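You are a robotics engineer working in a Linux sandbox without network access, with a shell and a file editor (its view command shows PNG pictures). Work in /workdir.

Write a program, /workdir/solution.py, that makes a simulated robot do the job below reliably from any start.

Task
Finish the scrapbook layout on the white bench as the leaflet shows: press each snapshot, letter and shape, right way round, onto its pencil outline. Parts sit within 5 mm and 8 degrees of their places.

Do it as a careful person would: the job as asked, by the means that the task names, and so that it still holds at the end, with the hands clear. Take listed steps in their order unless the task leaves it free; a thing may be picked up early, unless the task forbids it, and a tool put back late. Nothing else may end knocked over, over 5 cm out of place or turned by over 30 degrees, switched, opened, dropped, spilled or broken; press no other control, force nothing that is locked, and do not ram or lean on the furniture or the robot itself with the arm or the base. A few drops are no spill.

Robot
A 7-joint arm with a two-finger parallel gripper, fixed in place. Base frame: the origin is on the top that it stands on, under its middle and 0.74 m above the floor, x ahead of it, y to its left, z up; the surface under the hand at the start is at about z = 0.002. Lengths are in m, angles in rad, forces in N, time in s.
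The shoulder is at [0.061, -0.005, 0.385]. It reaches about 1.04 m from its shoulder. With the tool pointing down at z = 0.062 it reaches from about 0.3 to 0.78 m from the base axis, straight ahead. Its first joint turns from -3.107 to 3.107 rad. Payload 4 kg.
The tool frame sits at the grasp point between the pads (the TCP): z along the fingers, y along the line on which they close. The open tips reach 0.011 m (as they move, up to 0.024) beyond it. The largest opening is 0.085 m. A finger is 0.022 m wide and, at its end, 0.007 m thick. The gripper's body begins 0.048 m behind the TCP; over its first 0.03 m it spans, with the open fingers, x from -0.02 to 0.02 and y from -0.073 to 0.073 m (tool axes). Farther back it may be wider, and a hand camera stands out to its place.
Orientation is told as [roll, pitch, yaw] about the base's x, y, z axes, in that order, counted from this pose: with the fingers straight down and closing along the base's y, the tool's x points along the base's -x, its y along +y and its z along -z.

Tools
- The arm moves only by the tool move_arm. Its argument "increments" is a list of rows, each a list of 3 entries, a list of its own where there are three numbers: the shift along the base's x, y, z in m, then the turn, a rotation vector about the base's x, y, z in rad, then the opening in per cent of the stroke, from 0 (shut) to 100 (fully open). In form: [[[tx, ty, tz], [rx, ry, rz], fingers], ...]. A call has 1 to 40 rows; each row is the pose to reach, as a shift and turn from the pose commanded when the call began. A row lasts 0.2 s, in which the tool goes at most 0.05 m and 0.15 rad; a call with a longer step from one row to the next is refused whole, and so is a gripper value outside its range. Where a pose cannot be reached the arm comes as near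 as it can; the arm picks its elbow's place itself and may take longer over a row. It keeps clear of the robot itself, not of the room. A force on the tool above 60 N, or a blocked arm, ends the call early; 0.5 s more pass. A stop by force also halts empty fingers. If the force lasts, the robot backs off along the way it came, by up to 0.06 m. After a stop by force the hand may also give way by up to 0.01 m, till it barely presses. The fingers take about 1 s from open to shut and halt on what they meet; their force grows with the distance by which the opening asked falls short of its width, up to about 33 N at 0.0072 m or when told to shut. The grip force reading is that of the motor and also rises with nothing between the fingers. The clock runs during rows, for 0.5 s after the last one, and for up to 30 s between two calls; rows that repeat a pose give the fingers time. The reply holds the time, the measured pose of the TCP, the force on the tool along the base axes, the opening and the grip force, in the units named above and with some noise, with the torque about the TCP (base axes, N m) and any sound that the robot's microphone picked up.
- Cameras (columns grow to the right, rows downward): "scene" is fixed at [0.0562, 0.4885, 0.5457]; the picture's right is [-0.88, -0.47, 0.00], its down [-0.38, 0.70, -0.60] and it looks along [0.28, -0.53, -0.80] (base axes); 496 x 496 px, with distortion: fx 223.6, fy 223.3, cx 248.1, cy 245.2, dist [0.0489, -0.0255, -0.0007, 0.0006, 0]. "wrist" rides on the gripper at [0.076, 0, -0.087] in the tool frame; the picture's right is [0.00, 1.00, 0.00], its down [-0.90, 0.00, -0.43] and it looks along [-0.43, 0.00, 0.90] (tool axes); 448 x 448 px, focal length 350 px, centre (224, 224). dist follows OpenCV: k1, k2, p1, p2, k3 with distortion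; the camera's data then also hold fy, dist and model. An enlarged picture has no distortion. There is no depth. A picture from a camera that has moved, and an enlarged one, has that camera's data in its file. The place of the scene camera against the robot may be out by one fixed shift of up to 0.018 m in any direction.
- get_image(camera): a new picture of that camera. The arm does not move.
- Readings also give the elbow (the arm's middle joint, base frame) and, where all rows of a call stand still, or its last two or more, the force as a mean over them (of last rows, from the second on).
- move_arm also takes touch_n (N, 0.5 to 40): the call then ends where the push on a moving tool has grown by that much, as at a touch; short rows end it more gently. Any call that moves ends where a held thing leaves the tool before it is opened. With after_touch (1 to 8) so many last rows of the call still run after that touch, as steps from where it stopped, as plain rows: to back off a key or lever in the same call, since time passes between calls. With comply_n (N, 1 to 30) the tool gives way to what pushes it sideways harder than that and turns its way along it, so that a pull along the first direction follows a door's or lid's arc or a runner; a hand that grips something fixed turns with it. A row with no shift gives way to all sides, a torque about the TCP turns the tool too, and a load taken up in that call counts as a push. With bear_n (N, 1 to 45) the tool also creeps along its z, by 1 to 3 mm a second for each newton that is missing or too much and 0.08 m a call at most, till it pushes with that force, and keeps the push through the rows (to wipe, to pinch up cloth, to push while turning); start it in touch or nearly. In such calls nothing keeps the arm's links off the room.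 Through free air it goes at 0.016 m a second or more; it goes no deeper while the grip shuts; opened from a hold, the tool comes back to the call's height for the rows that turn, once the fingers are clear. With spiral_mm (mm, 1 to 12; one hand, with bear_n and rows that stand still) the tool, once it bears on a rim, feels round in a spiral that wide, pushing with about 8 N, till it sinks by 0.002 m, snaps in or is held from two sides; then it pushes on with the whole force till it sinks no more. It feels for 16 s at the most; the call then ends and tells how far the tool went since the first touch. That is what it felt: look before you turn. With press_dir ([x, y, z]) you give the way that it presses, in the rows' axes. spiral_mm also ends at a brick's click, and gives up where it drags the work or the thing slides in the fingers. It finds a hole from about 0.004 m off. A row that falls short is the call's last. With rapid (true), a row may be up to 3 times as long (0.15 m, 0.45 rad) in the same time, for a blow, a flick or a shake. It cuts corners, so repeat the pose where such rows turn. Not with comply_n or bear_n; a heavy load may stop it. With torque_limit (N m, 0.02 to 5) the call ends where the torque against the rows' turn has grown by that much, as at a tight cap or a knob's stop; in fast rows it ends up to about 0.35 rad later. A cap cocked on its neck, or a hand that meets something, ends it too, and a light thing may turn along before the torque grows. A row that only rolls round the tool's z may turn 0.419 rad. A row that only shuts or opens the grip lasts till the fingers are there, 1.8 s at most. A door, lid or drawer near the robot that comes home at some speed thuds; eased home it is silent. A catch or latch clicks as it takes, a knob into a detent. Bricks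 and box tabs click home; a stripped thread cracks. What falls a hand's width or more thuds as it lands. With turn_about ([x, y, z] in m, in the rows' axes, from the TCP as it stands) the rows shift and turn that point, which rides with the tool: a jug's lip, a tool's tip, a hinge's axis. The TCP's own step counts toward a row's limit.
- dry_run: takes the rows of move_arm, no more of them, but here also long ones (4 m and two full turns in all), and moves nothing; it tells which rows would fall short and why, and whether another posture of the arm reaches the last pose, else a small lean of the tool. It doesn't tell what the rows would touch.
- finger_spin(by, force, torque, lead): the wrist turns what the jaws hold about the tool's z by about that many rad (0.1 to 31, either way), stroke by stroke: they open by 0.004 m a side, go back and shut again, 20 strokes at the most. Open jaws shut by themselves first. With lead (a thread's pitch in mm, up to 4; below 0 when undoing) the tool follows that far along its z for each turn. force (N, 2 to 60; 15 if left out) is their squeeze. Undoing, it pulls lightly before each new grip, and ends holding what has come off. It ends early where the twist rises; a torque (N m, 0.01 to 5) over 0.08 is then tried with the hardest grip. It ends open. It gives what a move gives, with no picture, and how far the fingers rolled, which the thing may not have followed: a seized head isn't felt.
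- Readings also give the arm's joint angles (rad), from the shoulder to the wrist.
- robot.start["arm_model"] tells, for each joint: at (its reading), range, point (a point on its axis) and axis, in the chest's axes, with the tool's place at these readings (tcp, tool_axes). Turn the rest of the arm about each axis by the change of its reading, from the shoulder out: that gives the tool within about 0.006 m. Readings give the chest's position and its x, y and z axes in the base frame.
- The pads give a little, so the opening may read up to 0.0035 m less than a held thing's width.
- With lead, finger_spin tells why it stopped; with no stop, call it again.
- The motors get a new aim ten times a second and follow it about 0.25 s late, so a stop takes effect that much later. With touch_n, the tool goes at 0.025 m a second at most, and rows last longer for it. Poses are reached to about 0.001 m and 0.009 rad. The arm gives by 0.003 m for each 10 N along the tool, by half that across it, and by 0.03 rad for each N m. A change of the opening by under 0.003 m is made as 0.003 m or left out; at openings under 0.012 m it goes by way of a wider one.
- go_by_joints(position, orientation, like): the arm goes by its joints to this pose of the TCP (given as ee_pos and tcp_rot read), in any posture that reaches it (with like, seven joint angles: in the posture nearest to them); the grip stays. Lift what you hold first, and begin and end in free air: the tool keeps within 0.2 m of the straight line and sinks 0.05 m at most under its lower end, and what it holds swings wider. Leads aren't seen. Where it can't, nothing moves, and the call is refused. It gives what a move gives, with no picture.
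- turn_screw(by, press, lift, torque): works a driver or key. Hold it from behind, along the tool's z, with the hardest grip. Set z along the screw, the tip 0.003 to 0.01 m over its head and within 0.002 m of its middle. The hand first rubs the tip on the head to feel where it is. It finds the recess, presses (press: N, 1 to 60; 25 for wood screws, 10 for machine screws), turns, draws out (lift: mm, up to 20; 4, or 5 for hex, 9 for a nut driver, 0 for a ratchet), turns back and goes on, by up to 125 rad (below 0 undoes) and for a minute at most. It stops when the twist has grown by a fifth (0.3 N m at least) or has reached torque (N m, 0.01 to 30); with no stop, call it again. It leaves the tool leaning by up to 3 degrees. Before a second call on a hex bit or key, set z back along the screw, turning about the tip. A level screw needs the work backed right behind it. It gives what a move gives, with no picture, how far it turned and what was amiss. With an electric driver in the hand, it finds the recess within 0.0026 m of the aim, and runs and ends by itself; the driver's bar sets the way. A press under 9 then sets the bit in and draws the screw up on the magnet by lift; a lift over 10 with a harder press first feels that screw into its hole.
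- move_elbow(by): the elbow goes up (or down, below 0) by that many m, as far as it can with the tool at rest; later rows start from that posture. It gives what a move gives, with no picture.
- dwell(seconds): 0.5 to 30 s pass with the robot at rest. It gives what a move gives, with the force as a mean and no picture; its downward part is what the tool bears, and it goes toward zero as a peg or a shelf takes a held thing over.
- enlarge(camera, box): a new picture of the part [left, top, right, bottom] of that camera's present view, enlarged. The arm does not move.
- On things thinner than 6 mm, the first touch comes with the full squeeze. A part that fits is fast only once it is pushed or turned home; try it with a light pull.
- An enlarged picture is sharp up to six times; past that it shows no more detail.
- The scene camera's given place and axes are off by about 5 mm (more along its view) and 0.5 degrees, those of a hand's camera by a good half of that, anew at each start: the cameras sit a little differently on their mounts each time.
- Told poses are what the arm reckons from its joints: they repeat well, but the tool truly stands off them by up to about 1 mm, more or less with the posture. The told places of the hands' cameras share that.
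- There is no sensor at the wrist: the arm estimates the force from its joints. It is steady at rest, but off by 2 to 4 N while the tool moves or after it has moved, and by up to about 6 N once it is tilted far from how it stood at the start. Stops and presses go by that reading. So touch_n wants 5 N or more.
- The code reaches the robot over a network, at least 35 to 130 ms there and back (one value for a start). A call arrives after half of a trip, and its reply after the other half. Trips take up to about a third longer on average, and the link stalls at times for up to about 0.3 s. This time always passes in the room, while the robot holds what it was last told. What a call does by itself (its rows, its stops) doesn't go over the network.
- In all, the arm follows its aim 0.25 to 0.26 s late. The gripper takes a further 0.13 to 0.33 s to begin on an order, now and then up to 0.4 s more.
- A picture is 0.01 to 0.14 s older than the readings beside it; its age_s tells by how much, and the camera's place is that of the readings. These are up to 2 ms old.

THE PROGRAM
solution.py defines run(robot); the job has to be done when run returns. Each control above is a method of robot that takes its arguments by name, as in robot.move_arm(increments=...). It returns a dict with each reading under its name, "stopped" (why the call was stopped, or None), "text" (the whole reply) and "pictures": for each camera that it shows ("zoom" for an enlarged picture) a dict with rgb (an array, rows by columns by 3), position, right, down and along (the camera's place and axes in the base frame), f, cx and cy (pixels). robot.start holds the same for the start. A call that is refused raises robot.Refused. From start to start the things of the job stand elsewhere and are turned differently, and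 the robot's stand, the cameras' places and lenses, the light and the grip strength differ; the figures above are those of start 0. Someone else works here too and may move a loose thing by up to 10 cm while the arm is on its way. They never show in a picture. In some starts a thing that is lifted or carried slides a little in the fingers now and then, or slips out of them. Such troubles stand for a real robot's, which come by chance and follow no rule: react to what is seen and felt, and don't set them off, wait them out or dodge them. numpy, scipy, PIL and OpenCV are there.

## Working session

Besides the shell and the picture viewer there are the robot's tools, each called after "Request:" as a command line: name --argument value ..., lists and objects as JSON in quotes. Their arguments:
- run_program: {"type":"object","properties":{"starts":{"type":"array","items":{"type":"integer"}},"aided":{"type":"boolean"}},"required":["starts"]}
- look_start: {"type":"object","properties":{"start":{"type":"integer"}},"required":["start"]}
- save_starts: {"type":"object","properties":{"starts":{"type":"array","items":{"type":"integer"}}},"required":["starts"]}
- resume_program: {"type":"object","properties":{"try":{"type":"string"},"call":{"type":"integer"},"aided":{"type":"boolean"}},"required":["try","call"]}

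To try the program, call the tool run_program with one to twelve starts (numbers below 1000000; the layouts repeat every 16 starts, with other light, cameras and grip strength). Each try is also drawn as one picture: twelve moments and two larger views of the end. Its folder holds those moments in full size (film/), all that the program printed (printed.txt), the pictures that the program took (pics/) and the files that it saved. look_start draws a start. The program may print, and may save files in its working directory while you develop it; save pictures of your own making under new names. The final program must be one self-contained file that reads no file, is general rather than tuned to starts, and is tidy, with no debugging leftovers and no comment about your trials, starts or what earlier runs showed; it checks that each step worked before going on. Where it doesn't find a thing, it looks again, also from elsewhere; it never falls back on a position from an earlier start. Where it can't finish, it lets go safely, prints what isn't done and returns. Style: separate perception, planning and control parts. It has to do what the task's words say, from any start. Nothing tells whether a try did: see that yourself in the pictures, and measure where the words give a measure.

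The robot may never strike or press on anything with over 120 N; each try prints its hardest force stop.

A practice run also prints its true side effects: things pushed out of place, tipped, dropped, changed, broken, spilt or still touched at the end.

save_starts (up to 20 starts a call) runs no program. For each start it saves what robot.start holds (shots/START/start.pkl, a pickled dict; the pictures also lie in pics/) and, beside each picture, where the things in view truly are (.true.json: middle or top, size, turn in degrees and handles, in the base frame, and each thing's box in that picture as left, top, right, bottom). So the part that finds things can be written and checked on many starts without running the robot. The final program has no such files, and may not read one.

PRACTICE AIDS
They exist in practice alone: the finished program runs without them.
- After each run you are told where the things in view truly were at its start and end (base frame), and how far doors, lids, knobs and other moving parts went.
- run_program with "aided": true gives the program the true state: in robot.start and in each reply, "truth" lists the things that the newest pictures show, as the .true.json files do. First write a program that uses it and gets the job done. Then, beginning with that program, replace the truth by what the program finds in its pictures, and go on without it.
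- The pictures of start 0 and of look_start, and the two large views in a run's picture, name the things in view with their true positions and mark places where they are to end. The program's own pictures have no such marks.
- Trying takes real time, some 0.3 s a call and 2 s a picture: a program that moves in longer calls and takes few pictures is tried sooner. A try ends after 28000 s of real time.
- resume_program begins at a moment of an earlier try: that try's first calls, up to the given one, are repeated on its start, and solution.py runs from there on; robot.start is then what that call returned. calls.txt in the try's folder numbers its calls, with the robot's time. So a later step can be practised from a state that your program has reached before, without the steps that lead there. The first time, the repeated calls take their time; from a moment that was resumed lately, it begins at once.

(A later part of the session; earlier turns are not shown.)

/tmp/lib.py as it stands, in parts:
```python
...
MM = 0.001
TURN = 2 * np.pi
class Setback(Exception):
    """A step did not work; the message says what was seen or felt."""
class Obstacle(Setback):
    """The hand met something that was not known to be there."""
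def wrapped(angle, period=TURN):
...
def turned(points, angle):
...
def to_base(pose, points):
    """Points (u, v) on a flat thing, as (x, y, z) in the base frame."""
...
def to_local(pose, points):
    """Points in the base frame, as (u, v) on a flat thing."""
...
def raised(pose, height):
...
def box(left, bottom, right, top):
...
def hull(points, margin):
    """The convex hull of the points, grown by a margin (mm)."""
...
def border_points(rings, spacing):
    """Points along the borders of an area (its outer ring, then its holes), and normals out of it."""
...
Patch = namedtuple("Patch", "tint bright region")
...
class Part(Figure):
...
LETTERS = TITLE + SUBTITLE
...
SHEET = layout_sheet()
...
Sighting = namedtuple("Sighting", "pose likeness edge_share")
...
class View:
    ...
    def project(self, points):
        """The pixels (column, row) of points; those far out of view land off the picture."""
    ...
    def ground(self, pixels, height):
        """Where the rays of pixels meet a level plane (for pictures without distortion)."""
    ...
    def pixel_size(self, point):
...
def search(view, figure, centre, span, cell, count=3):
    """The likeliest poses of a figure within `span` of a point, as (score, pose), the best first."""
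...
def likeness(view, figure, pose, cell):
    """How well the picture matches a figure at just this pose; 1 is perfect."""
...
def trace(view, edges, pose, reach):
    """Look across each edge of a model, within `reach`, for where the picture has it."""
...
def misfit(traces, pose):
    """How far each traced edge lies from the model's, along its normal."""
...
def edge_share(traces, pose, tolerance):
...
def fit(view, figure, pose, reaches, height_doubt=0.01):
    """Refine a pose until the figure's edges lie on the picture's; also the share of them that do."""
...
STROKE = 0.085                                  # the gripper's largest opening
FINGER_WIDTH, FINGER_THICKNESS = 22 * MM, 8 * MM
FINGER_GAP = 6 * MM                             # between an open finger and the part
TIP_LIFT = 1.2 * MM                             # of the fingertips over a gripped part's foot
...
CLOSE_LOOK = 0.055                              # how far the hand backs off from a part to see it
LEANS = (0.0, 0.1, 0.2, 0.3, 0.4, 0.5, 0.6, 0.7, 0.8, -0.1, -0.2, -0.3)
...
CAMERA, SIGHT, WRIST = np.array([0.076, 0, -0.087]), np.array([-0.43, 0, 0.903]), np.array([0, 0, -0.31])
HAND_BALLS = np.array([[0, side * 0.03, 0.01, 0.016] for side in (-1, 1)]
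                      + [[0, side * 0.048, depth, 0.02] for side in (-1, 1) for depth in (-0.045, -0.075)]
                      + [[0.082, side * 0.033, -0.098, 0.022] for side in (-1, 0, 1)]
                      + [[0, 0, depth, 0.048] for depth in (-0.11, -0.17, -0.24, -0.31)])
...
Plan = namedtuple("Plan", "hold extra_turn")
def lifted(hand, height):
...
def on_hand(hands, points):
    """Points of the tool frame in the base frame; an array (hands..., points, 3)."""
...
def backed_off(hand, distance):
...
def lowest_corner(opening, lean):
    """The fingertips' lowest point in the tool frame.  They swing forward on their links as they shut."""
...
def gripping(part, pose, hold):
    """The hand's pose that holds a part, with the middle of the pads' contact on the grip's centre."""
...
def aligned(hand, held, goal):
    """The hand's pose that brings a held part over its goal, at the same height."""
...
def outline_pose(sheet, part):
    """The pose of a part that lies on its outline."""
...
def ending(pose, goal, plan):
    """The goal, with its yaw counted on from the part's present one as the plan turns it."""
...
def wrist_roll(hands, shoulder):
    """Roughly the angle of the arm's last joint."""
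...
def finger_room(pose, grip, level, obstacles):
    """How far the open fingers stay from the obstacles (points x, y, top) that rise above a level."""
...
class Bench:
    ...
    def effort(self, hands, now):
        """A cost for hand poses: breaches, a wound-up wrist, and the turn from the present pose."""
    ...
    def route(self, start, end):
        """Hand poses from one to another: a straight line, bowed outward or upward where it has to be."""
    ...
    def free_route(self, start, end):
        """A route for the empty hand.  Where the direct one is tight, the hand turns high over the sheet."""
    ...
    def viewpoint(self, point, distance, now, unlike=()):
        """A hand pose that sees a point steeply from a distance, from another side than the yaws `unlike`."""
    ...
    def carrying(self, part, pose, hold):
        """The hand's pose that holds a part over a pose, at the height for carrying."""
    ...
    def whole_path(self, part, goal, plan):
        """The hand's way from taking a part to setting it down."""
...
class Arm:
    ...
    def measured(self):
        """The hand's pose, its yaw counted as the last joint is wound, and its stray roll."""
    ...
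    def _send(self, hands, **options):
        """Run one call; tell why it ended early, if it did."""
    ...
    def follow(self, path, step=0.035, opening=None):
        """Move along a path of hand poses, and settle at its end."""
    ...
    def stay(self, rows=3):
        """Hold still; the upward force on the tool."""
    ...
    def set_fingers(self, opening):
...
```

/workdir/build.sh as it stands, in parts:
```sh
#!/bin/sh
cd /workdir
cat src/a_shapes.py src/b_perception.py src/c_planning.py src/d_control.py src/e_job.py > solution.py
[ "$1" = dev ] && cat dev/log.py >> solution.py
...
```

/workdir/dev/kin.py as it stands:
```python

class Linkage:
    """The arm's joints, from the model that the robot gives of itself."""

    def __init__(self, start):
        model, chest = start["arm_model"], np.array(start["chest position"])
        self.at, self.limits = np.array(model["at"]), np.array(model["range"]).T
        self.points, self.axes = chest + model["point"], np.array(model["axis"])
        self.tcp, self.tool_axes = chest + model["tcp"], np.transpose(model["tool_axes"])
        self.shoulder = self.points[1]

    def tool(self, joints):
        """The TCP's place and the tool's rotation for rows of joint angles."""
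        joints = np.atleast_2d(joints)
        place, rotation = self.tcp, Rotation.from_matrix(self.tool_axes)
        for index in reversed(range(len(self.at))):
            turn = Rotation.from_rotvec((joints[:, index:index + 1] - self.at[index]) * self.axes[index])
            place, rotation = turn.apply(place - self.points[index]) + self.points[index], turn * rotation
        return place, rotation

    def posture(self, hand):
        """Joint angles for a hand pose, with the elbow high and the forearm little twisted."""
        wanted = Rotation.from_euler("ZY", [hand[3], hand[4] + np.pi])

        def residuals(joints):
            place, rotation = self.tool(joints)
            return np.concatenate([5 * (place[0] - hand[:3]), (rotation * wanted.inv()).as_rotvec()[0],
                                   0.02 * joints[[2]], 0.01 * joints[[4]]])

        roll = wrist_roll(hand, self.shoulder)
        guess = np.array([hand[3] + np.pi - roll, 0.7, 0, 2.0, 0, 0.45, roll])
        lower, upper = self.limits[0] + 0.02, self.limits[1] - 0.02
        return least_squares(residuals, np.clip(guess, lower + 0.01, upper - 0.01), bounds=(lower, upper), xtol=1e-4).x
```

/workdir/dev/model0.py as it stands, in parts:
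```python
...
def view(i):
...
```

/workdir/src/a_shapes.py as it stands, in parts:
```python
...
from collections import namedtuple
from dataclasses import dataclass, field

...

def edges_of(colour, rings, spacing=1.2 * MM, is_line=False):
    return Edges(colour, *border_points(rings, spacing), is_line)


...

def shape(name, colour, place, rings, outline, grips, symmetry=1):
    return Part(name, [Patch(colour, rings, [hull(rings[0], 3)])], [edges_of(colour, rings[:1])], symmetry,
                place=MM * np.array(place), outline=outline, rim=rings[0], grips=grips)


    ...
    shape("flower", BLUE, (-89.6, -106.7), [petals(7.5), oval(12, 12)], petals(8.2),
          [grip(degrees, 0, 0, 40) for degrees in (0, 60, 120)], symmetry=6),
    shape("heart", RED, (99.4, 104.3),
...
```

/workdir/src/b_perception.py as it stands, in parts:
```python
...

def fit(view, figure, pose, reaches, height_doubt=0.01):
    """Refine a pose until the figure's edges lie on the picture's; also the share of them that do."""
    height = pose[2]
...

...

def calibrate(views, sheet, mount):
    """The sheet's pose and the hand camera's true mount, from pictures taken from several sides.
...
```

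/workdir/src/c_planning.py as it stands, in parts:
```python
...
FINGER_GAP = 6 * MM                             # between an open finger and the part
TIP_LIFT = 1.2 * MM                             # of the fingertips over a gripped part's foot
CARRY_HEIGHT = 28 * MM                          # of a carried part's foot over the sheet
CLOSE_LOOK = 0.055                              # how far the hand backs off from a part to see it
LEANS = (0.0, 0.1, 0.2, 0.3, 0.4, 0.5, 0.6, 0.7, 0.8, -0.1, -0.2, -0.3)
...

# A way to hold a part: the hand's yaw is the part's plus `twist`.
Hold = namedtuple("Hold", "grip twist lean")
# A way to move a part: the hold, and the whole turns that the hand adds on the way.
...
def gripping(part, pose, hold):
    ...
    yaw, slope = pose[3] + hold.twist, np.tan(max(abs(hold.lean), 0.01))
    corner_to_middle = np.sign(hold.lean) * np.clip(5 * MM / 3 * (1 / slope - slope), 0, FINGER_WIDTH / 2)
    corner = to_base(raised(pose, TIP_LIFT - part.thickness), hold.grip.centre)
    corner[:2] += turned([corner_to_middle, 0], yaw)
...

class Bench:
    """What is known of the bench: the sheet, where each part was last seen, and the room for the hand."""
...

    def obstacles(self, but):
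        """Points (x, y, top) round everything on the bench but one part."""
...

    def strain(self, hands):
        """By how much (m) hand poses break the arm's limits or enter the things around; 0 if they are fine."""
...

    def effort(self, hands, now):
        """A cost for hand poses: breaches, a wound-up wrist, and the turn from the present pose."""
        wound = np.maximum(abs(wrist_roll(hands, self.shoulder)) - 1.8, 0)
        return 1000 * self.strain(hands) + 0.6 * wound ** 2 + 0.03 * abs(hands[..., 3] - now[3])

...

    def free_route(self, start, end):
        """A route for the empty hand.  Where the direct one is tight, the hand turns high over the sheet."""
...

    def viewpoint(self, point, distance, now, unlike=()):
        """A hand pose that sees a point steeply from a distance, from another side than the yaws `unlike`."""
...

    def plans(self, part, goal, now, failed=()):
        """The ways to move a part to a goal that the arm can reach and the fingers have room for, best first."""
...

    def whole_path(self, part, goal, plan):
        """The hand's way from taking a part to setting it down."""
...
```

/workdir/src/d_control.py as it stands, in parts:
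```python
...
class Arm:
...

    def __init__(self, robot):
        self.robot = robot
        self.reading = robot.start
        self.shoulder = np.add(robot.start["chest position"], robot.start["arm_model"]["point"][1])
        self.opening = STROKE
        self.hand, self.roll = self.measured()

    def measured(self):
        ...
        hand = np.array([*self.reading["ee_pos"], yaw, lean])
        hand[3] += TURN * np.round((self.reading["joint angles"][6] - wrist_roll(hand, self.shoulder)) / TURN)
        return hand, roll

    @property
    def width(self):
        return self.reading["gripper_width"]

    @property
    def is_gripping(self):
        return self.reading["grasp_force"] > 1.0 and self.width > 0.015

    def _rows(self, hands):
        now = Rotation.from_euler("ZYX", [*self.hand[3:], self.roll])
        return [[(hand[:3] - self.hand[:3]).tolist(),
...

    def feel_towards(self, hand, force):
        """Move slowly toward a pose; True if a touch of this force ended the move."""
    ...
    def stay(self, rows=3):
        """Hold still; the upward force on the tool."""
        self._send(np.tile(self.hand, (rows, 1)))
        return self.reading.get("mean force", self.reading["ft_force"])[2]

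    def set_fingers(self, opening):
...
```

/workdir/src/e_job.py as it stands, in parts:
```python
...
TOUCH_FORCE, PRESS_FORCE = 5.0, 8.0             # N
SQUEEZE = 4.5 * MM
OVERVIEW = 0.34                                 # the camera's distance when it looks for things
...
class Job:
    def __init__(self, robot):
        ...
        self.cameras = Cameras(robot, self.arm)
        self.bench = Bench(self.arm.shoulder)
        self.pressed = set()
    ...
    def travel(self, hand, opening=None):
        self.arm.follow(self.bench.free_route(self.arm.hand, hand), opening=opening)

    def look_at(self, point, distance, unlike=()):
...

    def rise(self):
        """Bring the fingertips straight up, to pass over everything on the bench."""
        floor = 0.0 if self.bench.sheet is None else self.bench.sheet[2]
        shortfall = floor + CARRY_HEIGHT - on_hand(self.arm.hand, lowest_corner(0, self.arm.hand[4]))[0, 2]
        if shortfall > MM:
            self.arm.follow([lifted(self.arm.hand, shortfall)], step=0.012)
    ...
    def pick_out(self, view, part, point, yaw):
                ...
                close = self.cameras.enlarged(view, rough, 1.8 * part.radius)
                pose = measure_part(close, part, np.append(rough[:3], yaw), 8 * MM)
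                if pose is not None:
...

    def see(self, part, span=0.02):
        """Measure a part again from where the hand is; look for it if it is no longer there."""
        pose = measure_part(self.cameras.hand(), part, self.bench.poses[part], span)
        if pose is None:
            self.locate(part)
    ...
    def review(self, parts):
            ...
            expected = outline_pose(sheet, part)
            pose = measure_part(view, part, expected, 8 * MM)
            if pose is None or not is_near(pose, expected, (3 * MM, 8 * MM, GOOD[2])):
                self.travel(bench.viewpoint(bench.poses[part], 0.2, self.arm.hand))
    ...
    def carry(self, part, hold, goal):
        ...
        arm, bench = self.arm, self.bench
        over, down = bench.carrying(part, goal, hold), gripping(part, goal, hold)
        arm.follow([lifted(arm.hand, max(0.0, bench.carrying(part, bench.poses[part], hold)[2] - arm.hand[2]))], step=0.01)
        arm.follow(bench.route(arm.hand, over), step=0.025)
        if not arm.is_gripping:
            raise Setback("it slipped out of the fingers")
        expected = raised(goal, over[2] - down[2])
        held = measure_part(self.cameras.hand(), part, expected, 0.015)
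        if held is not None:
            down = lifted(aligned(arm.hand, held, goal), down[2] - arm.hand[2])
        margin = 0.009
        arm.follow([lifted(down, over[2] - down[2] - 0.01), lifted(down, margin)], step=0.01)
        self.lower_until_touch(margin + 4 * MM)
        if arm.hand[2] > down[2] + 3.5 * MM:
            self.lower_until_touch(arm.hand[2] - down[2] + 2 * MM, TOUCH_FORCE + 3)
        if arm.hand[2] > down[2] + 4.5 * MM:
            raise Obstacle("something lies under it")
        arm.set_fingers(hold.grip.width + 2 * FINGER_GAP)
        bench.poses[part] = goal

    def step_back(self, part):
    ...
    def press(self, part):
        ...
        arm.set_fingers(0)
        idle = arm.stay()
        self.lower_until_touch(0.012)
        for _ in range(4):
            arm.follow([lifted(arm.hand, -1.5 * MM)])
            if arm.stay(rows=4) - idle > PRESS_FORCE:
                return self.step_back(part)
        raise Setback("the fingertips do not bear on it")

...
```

```bash
cd /workdir && cp -r src /tmp/src_008 && python3 - <<'E'
import re
def sub(path, old, new, count=1):
    s=open(path).read()
    assert s.count(old)>=1, (path, old)
    assert count!=1 or s.count(old)==1, (path, old, s.count(old))
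    open(path,'w').write(s.replace(old,new))
A,B,C,D,E=[f'src/{n}.py' for n in ('a_shapes','b_perception','c_planning','d_control','e_job')]

# ---- shapes
sub(A,"from dataclasses import dataclass, field","from dataclasses import dataclass, field, replace")
sub(A,'''def edges_of(colour''','''def squashed(part, grip, width):
    """A part as it looks when the fingers have squeezed it to a width."""
    along = turned([1, 0], grip.angle)
    scale = np.eye(2) - max(1 - width / grip.width, 0) * np.outer(along, along)
    patches = [Patch(p.tint, *([ring @ scale for ring in rings] for rings in (p.bright, p.region)))
               for p in part.patches]
    return replace(part, patches=patches, edges=[e._replace(points=e.points @ scale) for e in part.edges])


def edges_of(colour''')
sub(A,'''def shape(name, colour, place, rings, outline, grips, symmetry=1):
    return Part(name, [Patch(colour, rings, [hull(rings[0], 3)])], [edges_of(colour, rings[:1])], symmetry,
                place=MM * np.array(place), outline=outline, rim=rings[0], grips=grips)''',
'''def shape(name, colour, place, rings, outline, grips, symmetry=1):
    return Part(name, [Patch(colour, rings, [hull(rings[0], 3)])], [edges_of(colour, rings[:1])], symmetry,
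                place=MM * np.array(place), outline=outline, rim=rings[0], thickness=0.0065, grips=grips)''')
sub(A,"[grip(degrees, 0, 0, 40) for degrees in (0, 60, 120)]","[grip(0, 0, 0, 40), grip(60, 0, 0, 40, 0.4), grip(120, 0, 0, 40, 0.4)]")

# ---- perception
s=open(B).read()
i=s.index("def fit(view"); j=s.index("def calibrate(")
s=s[:i]+'''def fit(view, figure, pose, reaches, height_known=False):
    """Refine a pose until the figure's edges lie on the picture's; also the share of them that do."""
    height = pose[2]

    def pose_of(values):
        return np.array([values[0], values[1], height if height_known else values[2], values[3]])

    def residuals(values):
        return np.append(misfit(traces, pose_of(values)) / (reach / 5), (values[2] - height) / 0.01)

    for reach in reaches:
        traces = [trace(view, edges, pose, reach) for edges in figure.edges]
        if sum(len(t.points) for t in traces) < 12:
            return pose, 0.0
        pose = pose_of(least_squares(residuals, pose, loss="cauchy", x_scale=[MM, MM, MM, 0.02]).x)
    return pose, edge_share(traces, pose, max(0.5 * MM, view.pixel_size(pose)))


def best_sighting(view, part, guess, span, levels):
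    """The best fit of a part near a guess.  Of poses that look the same, it is the one nearest the guess."""
    _, rough = search(view, part, guess, span, part.radius / 25, count=1)[0]
    sightings = []
    for flip in (0, np.pi) if part.symmetry == 1 else (0,):
        pose, share = fit(view, part, rough + [0, 0, 0, flip], (3 * MM, 1.5 * MM, 0.8 * MM))
        if levels:
            face = min((level + part.thickness for level in levels), key=lambda height: abs(height - pose[2]))
            pose[:3] = view.ground(view.project(pose[None, :3]), face)[0]
            pose, share = fit(view, part, pose, (1.5 * MM, 0.8 * MM), height_known=True)
        pose[3] = guess[3] + wrapped(pose[3] - guess[3], TURN / part.symmetry)
        sightings.append(Sighting(pose, likeness(view, part, pose, 0.5 * MM), share))
    return max(sightings, key=lambda s: s.likeness + 0.005 * np.cos(s.pose[3] - guess[3]))


def measure_part(view, part, guess, span, levels):
    """The part's exact pose near a guess, or None if it is not there.

    Its foot is taken to rest on the likeliest of the heights `levels`, if any are given.
    """
    seen = best_sighting(view, part, guess, span, levels)
    if seen.likeness < 0.65 or seen.edge_share < 0.6 or abs(seen.pose[2] - guess[2]) > 0.02:
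        return None
    if part in LETTERS and seen.likeness < 0.92:
        rivals = (best_sighting(view, other, seen.pose, 5 * MM, levels) for other in LETTERS if other is not part)
        if any(rival.likeness > seen.likeness for rival in rivals):
            return None
    return seen.pose


def measure_sheet(view, guess, span):
    """The sheet's pose near a guess, or None if its band and outlines are not to be seen there."""
    _, rough = search(view, SHEET, guess, span, 4 * MM, count=1)[0]
    fits = [fit(view, SHEET, rough + [0, 0, 0, flip], (10 * MM, 4 * MM, 2 * MM)) for flip in (0, np.pi)]
    pose, share = max(fits, key=lambda result: result[1])
    return pose if share > 0.55 else None


'''+s[j:]
open(B,'w').write(s)

# ---- planning
sub(C,'''TIP_LIFT = 1.2 * MM                             # of the fingertips over a gripped part's foot
CARRY_HEIGHT = 28 * MM                          # of a carried part's foot over the sheet
''','''TIP_DEPTH = 2 * MM                              # of the fingertips under the foot of a part that lies high
CARRY_HEIGHT = 28 * MM                          # of a carried part's foot over the sheet
SWING_HEIGHT = 40 * MM                          # of the fingertips over the sheet, where the arm goes by its joints
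''')
sub(C,'''# A way to hold a part: the hand's yaw is the part's plus `twist`.
Hold = namedtuple("Hold", "grip twist lean")''','''# A way to hold a part: the hand's yaw is the part's plus `twist`, and the fingertips are `tip` over its foot.
Hold = namedtuple("Hold", "grip twist lean tip")''')
sub(C,"raised(pose, TIP_LIFT - part.thickness)","raised(pose, hold.tip - part.thickness)")
sub(C,"np.clip(5 * MM / 3 * (1 / slope - slope), 0, FINGER_WIDTH / 2)","np.clip((5 * MM - hold.tip) / 3 * (1 / slope - slope), 0, FINGER_WIDTH / 2)")
s=open(C).read()
i=s.index("class Bench:"); j=s.index("    def obstacles(self, but)")
s=s[:i]+'''class Linkage:
    """The arm's joints, from the model that the robot gives of itself."""

    def __init__(self, start):
        model, chest = start["arm_model"], np.array(start["chest position"])
        self.at, self.limits = np.array(model["at"]), np.array(model["range"]).T
        self.points, self.axes = chest + model["point"], np.array(model["axis"])
        self.tcp, self.tool_axes = chest + model["tcp"], np.transpose(model["tool_axes"])
        self.shoulder = self.points[1]

    def tool(self, postures):
        """The TCP's places and the tool's rotations for rows of joint angles."""
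        place, rotation = self.tcp, Rotation.from_matrix(self.tool_axes)
        for joint in reversed(range(len(self.at))):
            turn = Rotation.from_rotvec((postures[:, joint, None] - self.at[joint]) * self.axes[joint])
            place, rotation = turn.apply(place - self.points[joint]) + self.points[joint], turn * rotation
        return place, rotation

    def posture(self, hand):
        """Joint angles for a hand pose, with the elbow high and the forearm little twisted."""
        wanted = Rotation.from_euler("ZY", [hand[3], hand[4] + np.pi])

        def residuals(angles):
            place, rotation = self.tool(angles[None])
            return np.concatenate([5 * (place[0] - hand[:3]), (rotation * wanted.inv()).as_rotvec()[0],
                                   [0.02 * angles[2], 0.01 * angles[4]]])

        roll = wrist_roll(hand, self.shoulder)
        lower, upper = self.limits[0] + 0.02, self.limits[1] - 0.02
        guess = np.clip([hand[3] + np.pi - roll, 0.7, 0, 2.0, 0, 0.45, roll], lower + 0.01, upper - 0.01)
        return least_squares(residuals, guess, bounds=(lower, upper), xtol=1e-4).x


class Bench:
    """What is known of the bench: the sheet, where each part was last seen, and the room for the hand."""

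    def __init__(self, linkage):
        self.linkage, self.shoulder = linkage, linkage.shoulder
        self.sheet = None
        self.poses = {}
        self.risers, self.riser_top = [], None

    def goal(self, part):
        return outline_pose(self.sheet, part)

    def in_front_of_leaflet(self, point):
        u, v = to_local(self.sheet, point)
        return v < 0.215 or abs(u) > 0.4

    def floor(self, point):
        """The height of the bare sheet, mat or bench top at a point."""
        if self.sheet is None:
            return 0.0
        u, v = abs(to_local(self.sheet, point))
        return self.sheet[2] - (0 if max(u, v) < 0.1524 else MM if u < 0.41 and v < 0.165 else 4 * MM)

    def levels(self, point):
        """The heights at which a part can rest near a point, once they are known."""
        return [] if self.riser_top is None else [self.floor(point), self.riser_top]

    def note_risers(self):
        """Parts that lie high at first rest on small blocks, which stay behind."""
        feet = {part: raised(pose, -part.thickness) for part, pose in self.poses.items()}
        feet = {part: foot for part, foot in feet.items() if foot[2] > self.sheet[2] + 3 * MM}
        self.riser_top = np.median([foot[2] for foot in feet.values()] or [self.sheet[2] + 7 * MM])
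        for part, foot in feet.items():
            right, top = 0.55 * part.rim.max(axis=0) / MM
            block = border_points([box(-right, -top, right, top)], 3 * MM)[0]
            self.risers.append(to_base(raised(foot, self.riser_top - foot[2]), block))

'''+s[j:]
i=s.index("    def strain(self"); j=s.index("    def effort(self")
s=s[:i]+'''    def intrusion(self, centres):
        """By how much (m) the hand enters the things around the bench, with its balls at these centres."""
        x, y, z = np.moveaxis(centres, -1, 0)
        depths = [np.minimum.reduce([0.13 - x, y + 0.12, 0.24 - y, 0.10 - z])]          # the robot's stand
        if self.sheet is not None:
            (u, v), height = np.moveaxis(to_local(self.sheet, centres), -1, 0), z - self.sheet[2]
            leaflet = np.minimum.reduce([0.89 * (v - 0.16) - 0.45 * height, 0.28 - height, 0.32 - abs(u)])
            depths += [leaflet, v - 0.37, u - 0.53]                                     # and the two walls
        return np.maximum((depths + HAND_BALLS[:, 3]).max(axis=-1), 0).sum(axis=0)

    def strain(self, hands):
        """By how much (m) hand poses break the arm's limits or enter the things around; 0 if they are fine."""
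        span = np.linalg.norm(on_hand(hands, WRIST)[..., 0, :] - self.shoulder, axis=-1)
        breaches = [0.252 - span, span - 0.70, 0.1 * (abs(wrist_roll(hands, self.shoulder)) - 3.0)]
        return np.maximum(breaches, 0).sum(axis=0) + self.intrusion(on_hand(hands, HAND_BALLS[:, :3]))

'''+s[j:]
i=s.index("    def free_route(self"); j=s.index("    def viewpoint(self")
s=s[:i]+'''    def swing_strain(self, first, last):
        """The strain on a straight way in joint space: it is to keep clear, high, and near the straight line."""
        places, rotations = self.linkage.tool(np.linspace(first, last, 40))
        centres = places[:, None] + HAND_BALLS[:, :3] @ rotations.as_matrix().transpose(0, 2, 1)
        breaches = [self.floor(places[0]) + 0.8 * SWING_HEIGHT - (centres[..., 2] - HAND_BALLS[:, 3]).min(axis=1),
                    min(places[0, 2], places[-1, 2]) - 0.04 - places[:, 2],
                    np.linalg.norm(places - np.linspace(places[0], places[-1], 40), axis=1) - 0.17]
        return (np.maximum(breaches, 0).sum(axis=0) + self.intrusion(centres)).max()

    def swings(self, posture, start, end):
        """Postures that take the empty hand from one pose to another, by way of high places where need be."""
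        last = self.linkage.posture(end)
        if self.swing_strain(posture, last) == 0:
            return [last]
        hub = np.array([0.4, 0.1, 0.3]) if self.sheet is None else raised(self.sheet, 0.2)[:3]
        stops = [self.linkage.posture(hand) for hand in (lifted(start, 0.07), np.append(hub, [start[3], 0]),
                                                         np.append(hub, [end[3], 0]), lifted(end, 0.07))]

        def cost(way):
            legs = list(zip([posture] + way, way))
            return sum(1000 * self.swing_strain(*leg) + abs(leg[1] - leg[0]).max() + 0.3 for leg in legs)
        return min((list(by) + [last] for count in range(5) for by in itertools.combinations(stops, count)), key=cost)

'''+s[j:]
i=s.index("    def plans(self"); j=s.index("    def whole_path(self")
s=s[:i]+'''    def tip_and_room(self, part, grip, goal):
        """How low the fingertips can take a part, and the room that they then have there and at the goal."""
        pose, obstacles = self.poses[part], self.obstacles(but=part)
        foot = pose[2] - part.thickness
        at_goal = finger_room(goal, grip, goal[2] - part.thickness + MM, obstacles)
        tips = np.maximum([-TIP_DEPTH, MM], self.floor(pose) + 0.4 * MM - foot)
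        rooms = [min(finger_room(pose, grip, foot + tip - 0.3 * MM, obstacles), at_goal, 3 * MM) for tip in tips]
        return tips[np.argmax(rooms)], max(rooms)

    def plans(self, part, goal, now, failed=()):
        """The ways to move a part to a goal that the arm can reach and the fingers have room for, best first."""
        pose, ranked = self.poses[part], []
        for grip in part.grips:
            tip, room = self.tip_and_room(part, grip, goal)
            crowding = min(1.5 - room / (2 * MM), 6)
            twists = wrapped(pose[3] + grip.angle - np.pi / 2) - pose[3] + np.pi * np.arange(-3, 2)
            for twist, lean, extra_turn in itertools.product(twists, LEANS, (0, -TURN, TURN)):
                plan = Plan(Hold(grip, twist, lean, tip), extra_turn)
                hands = [hand for end in (pose, ending(pose, goal, plan))
                         for hand in (gripping(part, end, plan.hold), self.carrying(part, end, plan.hold))]
                hands = np.array(hands + [backed_off(hands[0], CLOSE_LOOK)])
                if self.strain(hands).max() < 2 * MM:
                    cost = grip.penalty + crowding + max(lean, -3 * lean) + self.effort(hands, now).max()
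                    cost += sum(0.2 + 0.5 * (hold.lean == lean) for hold in failed
                                if hold.grip is grip and abs(hold.twist - twist) < 0.1)
                    ranked.append((cost + 0.2 * abs(extra_turn), plan))
        return [plan for _, plan in sorted(ranked, key=lambda entry: entry[0])]

'''+s[j:]
s=s.replace("0.03 * abs(hands[..., 3] - now[3])","0.06 * abs(hands[..., 3] - now[3])")
open(C,'w').write(s)

# ---- control
sub(D,'''    def __init__(self, robot):
        self.robot = robot
        self.reading = robot.start
        self.shoulder = np.add(robot.start["chest position"], robot.start["arm_model"]["point"][1])
        self.opening = STROKE
        self.hand, self.roll = self.measured()
''','''    def __init__(self, robot):
        self.robot = robot
        self.reading = robot.start
        self.linkage = Linkage(robot.start)
        self.opening = STROKE
        self.hand, self.roll = self.measured()
''')
sub(D,'''(self.reading["joint angles"][6] - wrist_roll(hand, self.shoulder)) / TURN)''','''(self.posture[6] - wrist_roll(hand, self.linkage.shoulder)) / TURN)''')
sub(D,'''    @property
    def width(self):''','''    @property
    def posture(self):
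        return np.array(self.reading["joint angles"])

    @property
    def upward_force(self):
        return self.reading["ft_force"][2]

    @property
    def width(self):''')
sub(D,'''self.reading["grasp_force"] > 1.0''','''self.reading["grasp_force"] > 0.7''')
sub(D,'''    def feel_towards(self''','''    def swing(self, postures):
        """Go by the joints through postures, as far as the robot takes them."""
        places, rotations = self.linkage.tool(np.array(postures))
        turns = (rotations * Rotation.from_euler("Y", np.pi)).as_euler("xyz")
        for posture, place, turn in zip(postures, places, turns):
            try:
                self.reading = self.robot.go_by_joints(position=place.tolist(), orientation=turn.tolist(),
                                                       like=posture.tolist())
            except self.robot.Refused:
                return
            self.hand, self.roll = self.measured()
            if self.reading["stopped"]:
                raise Setback(self.reading["stopped"])

    def feel_towards(self''')
sub(D,'''        """Hold still; the upward force on the tool."""
        self._send(np.tile(self.hand, (rows, 1)))
        return self.reading.get("mean force", self.reading["ft_force"])[2]
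''','''        self._send(np.tile(self.hand, (rows, 1)))
''')

# ---- job
sub(E,"SQUEEZE = 4.5 * MM","SQUEEZE = 3.5 * MM")
sub(E,"Bench(self.arm.shoulder)","Bench(self.arm.linkage)")
sub(E,'''        self.arm.follow(self.bench.free_route(self.arm.hand, hand), opening=opening)
''','''        """Take the empty hand to a pose.  Long ways go by the joints, which keeps the arm's posture sound."""
        arm = self.arm
        if (abs(hand - arm.hand) > [0.08, 0.08, 0.3, 0.3, 0.25]).any():
            self.rise(SWING_HEIGHT)
            high = lifted(hand, self.shortfall(hand, SWING_HEIGHT))
            arm.swing(self.bench.swings(arm.posture, arm.hand, high))
        arm.follow(self.bench.route(arm.hand, hand), opening=opening)
''')
sub(E,'''    def rise(self):
        """Bring the fingertips straight up, to pass over everything on the bench."""
        floor = 0.0 if self.bench.sheet is None else self.bench.sheet[2]
        shortfall = floor + CARRY_HEIGHT - on_hand(self.arm.hand, lowest_corner(0, self.arm.hand[4]))[0, 2]
        if shortfall > MM:''','''    def shortfall(self, hand, height):
        """How far a hand has to rise for its fingertips to be at a height over the bench."""
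        return max(0.0, self.bench.floor(hand) + height - on_hand(hand, lowest_corner(0, hand[4]))[0, 2])

    def rise(self, height=CARRY_HEIGHT):
        """Bring the fingertips straight up, to pass over everything on the bench."""
        shortfall = self.shortfall(self.arm.hand, height)
        if shortfall > MM:''')
sub(E,"measure_part(close, part, np.append(rough[:3], yaw), 8 * MM)","measure_part(close, part, np.append(rough[:3], yaw), 8 * MM, self.bench.levels(rough))")
sub(E,'''    def see(self, part, span=0.02):
        """Measure a part again from where the hand is; look for it if it is no longer there."""
        pose = measure_part(self.cameras.hand(), part, self.bench.poses[part], span)
''','''    def see(self, part):
        """Measure a part again from where the hand is; look for it if it is no longer there."""
        last = self.bench.poses[part]
        pose = measure_part(self.cameras.hand(), part, last, 0.02, self.bench.levels(last))
''')
sub(E,'''            pose = measure_part(view, part, expected, 8 * MM)
''','''            pose = measure_part(view, part, expected, 8 * MM, [sheet[2]])
''')
sub(E,'''        over, down = bench.carrying(part, goal, hold), gripping(part, goal, hold)
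        arm.follow([lifted(arm.hand, max(0.0, bench.carrying(part, bench.poses[part], hold)[2] - arm.hand[2]))], step=0.01)
        arm.follow(bench.route(arm.hand, over), step=0.025)
        if not arm.is_gripping:
            raise Setback("it slipped out of the fingers")
        expected = raised(goal, over[2] - down[2])
        held = measure_part(self.cameras.hand(), part, expected, 0.015)
        if held is not None:
            down = lifted(aligned(arm.hand, held, goal), down[2] - arm.hand[2])
        margin = 0.009
        arm.follow([lifted(down, over[2] - down[2] - 0.01), lifted(down, margin)], step=0.01)
        self.lower_until_touch(margin + 4 * MM)
        if arm.hand[2] > down[2] + 3.5 * MM:
            self.lower_until_touch(arm.hand[2] - down[2] + 2 * MM, TOUCH_FORCE + 3)
        if arm.hand[2] > down[2] + 4.5 * MM:
            raise Obstacle("something lies under it")
        arm.set_fingers(hold.grip.width + 2 * FINGER_GAP)
        bench.poses[part] = goal
''','''        up, over = (bench.carrying(part, end, hold) for end in (bench.poses[part], goal))
        arm.follow([lifted(arm.hand, max(0.0, up[2] - arm.hand[2]))], step=0.01)
        arm.follow(bench.route(arm.hand, over), step=0.025)
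        if not arm.is_gripping:
            raise Setback("it slipped out of the fingers")
        drop = over[2] - gripping(part, goal, hold)[2]
        expected = raised(goal, drop)
        held = measure_part(self.cameras.hand(), squashed(part, hold.grip, arm.width), expected, 0.015,
                            [expected[2] - part.thickness])
        if held is not None:
            over = aligned(arm.hand, held, goal)
        tips_under_foot = max(0.0, bench.floor(goal) - (goal[2] - part.thickness + hold.tip))
        self.set_down(over, drop - tips_under_foot)
        arm.set_fingers(hold.grip.width + 2 * FINGER_GAP)
        bench.poses[part] = goal

    def set_down(self, over, drop):
        """Lower the hand from a pose until the part or the fingertips touch, which is to be after `drop`."""
        arm, down = self.arm, lifted(over, -drop)
        arm.follow([lifted(down, 0.018), lifted(down, 0.009)], step=0.01)
        for force in (TOUCH_FORCE, TOUCH_FORCE + 3):
            self.lower_until_touch(arm.hand[2] - down[2] + 3 * MM, force)
            if arm.hand[2] < down[2] + 3 * MM:
                return
        raise Obstacle("something lies under it")
''')
sub(E,'''        idle = arm.stay()
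        self.lower_until_touch(0.012)
        for _ in range(4):
            arm.follow([lifted(arm.hand, -1.5 * MM)])
            if arm.stay(rows=4) - idle > PRESS_FORCE:
                return self.step_back(part)
''','''        idle = arm.upward_force
        self.lower_until_touch(0.012)
        for _ in range(5):
            arm.follow([lifted(arm.hand, -1.5 * MM)])
            if arm.upward_force - idle > PRESS_FORCE:
                arm.stay()
                return self.step_back(part)
''')
E
cat > dev/log.py <<'E'


# ---- development logging ----
import pickle, time, traceback
np.set_printoptions(precision=4, suppress=True, linewidth=220)
_TRUTH = {}
import builtins
_LOG = open('log.txt', 'w')
_CUR = [None]
def print(*a):
    builtins.print(*a, file=_LOG, flush=True)
    if not str(a[0]).startswith(('  ', '>')): builtins.print(*a)
class _Spy:
    def __init__(s, robot):
        s._r = robot; s.start = robot.start; s.Refused = robot.Refused; s.n = 0; s.last = None; s.store = []
    def __getattr__(s, name):
        f = getattr(s._r, name)
        def call(**kw):
            s.n += 1
            try: r = f(**kw)
            except s.Refused as e:
                print(f'REFUSED #{s.n} {name} {kw if name == "go_by_joints" else ""} {e}'); raise
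            t = r.get('truth'); tr = ''
            if t:
                for x in (t if isinstance(t, list) else t['things']):
                    o = _TRUTH.get(x['name'])
                    if o and np.linalg.norm(np.subtract(o['centre'], x['centre'])) > 0.0025 and (_CUR[0] is None or _true(_CUR[0]) is not o):
                        print('  TRUTH moved', x['name'], o['centre'], o['yaw'], '->', x['centre'], x['yaw'], x['tilt'])
                    _TRUTH[x['name']] = x
            if name in ('move_arm', 'go_by_joints'):
                s.last = {k: r[k] for k in ('ee_pos', 'tcp_rot', 'gripper_width')}
                extra = [x for x in r['text'].split('\n') if not x.startswith(('t:','ee_pos','tcp_rot','ft_force','torque','gripper_w','grasp_f','joint','elbow','chest','stopped in row','mean force'))]
                print(f"  #{s.n} t{r['t']} " + (f"n{len(kw['increments'])}{'T' if 'touch_n' in kw else ''}" if name == 'move_arm' else 'J%.2f' % abs(np.subtract(kw['like'], r['joint angles'])).max()), r['ee_pos'], r['tcp_rot'], 'F', r['ft_force'], 'w', r['gripper_width'], r['grasp_force'], 'q', np.round(r['joint angles'], 2).tolist(), 'el', round(r['elbow'][2], 2), (r['stopped'] or '')[:70], extra or '', 'T' if t else '')
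            elif name == 'dry_run':
                if 'every row is in reach' not in r['text']: print(f'  #{s.n} dry', len(kw['increments']), r['text'][:400])
            else:
                s.store.append((s.n, name, {k: v for k, v in r.items() if k != 'text'}, s.last)); print(f'  #{s.n} pic {name}')
            return r
        return call
def _true(part):
    n = part.name.lower()
    key = 'foam sticker ' + n[-1] if n.startswith('letter') else n.split()[0] + ' framed' if 'snapshot' in n else 'foam ' + n
    for k, t in _TRUTH.items():
        if k.endswith(key) or k.startswith(key): return t
_bs = best_sighting
def best_sighting(view, part, guess, span, levels):
    s = _bs(view, part, guess, span, levels); t = _true(part); e = ''
    if t: e = 'err ' + str(np.round([1e3*(s.pose[0]-t['centre'][0]), 1e3*(s.pose[1]-t['centre'][1]), 1e3*(s.pose[2]-t['foot_top_z'][1]), np.degrees(wrapped(s.pose[3]-np.radians(t['yaw'])))], 1)) + f" tilt {t['tilt']}"
    print(f'    sight {part.name} {s.pose} like {s.likeness:.2f} share {s.edge_share:.2f} dguess', np.round((s.pose-guess)*[1e3,1e3,1e3,57.3],1), e)
    return s
_cal = calibrate
def calibrate(*a):
    r = _cal(*a); print('    calibrate', a[1], '->', r[0], 'mount', np.round(r[1], 6).tolist(), r[2]); return r
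def _wrap(name):
    f = getattr(Job, name)
    def g(self, *a, **k):
        if name in ('approach',): _CUR[0] = None
        if name in ('grasp',): _CUR[0] = a[0]
        print('>', name, *[getattr(x, 'name', None) or (f'grip {np.degrees(x.grip.angle):.0f} twist {x.twist:.2f} lean {x.lean} tip {x.tip*1e3:.1f}' if isinstance(x, Hold) else '') for x in a])
        return f(self, *a, **k)
    setattr(Job, name, g)
for _n in ('find_sheet', 'survey', 'review', 'lay', 'put_aside', 'approach', 'grasp', 'carry', 'press', 'let_go', 'withdraw'): _wrap(_n)
_run = run
def run(robot):
    spy = _Spy(robot); t = time.time()
    try: _run(spy)
    except Exception: print(traceback.format_exc())
    print('real', round(time.time() - t), 'cpu', round(time.process_time()), 'calls', spy.n)
    pickle.dump(spy.store, open('store.pkl', 'wb'))
E
./build.sh && cat dev/t4.py
```

```text
1279 solution.py
import time
exec(open('solution.py').read())
np.set_printoptions(precision=3,suppress=True,linewidth=200)
Q=dict(C=(-291,8),R=(-357,86),O=(-225,-70),P=(-357,8),F=(-357,-70),U=(-291,86),N=(-225,8),heart=(-291,-73),flower=(-225,86),teal=(282,80),pink=(235,-40),green=(330,-40))
key=lambda p:p.name.replace('letter ','').replace(' snapshot','')
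for S in ([0.31,0.12,0.004,-np.pi/2],[0.31,0.17,0.004,-np.pi/2],[0.31,0.02,0.004,-np.pi/2],[0.375,-0.064,0.004,-2.356]):
    b=Bench(np.array([0.061,-0.005,0.385])); b.sheet=S=np.array(S)
    for p in PARTS: b.poses[p]=np.append(to_base(raised(S,0.007+p.thickness),MM*np.array(Q[key(p)])),S[3])
    b.note_risers(); now=np.array([0.4,0.2,0.28,0,0]); print('SHEET',S)
    sides=[]
    for d in (0.34,0.24,0.2):
        v=b.viewpoint(S,d,now,sides); sides.append(v[3]); print(' view',v,b.strain(v),b.strain(b.free_route(now,v)).max()); now=v
    for st in STATIONS:
        v=b.viewpoint(to_base(S,st),0.34,now); r=b.free_route(now,v); now=v
        if b.strain(r).max()>0: print(' station',st,v,b.strain(v),b.strain(r).max())
    for p in PARTS:
        t=time.time(); pl=b.plans(p,b.goal(p),now); t=time.time()-t
        if not pl: print(p.name,'NONE'); continue
        h=pl[0].hold; path=b.whole_path(p,b.goal(p),pl[0]); look=backed_off(path[0],CLOSE_LOOK)
        tp=b.touch_pose(b.goal(p),backed_off(path[-1],CLOSE_LOOK))
        print(p.name,len(pl),'grip',round(np.degrees(h.grip.angle)),'yaw',path[0][3].round(2),path[-1][3].round(2),'lean',h.lean,'roll',wrist_roll(path[[0,-1]],b.shoulder),'strain',(b.strain(path).max()*1e3).round(1),(b.strain(b.free_route(now,look)).max()*1e3).round(1),'zmax',path[:,2].max().round(3),'press',tp[3:],(b.strain(backed_off(tp,CLOSE_LOOK))*1e3).round(1),round(t,2))
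        now=backed_off(tp,CLOSE_LOOK); b.poses[p]=b.goal(p)
```

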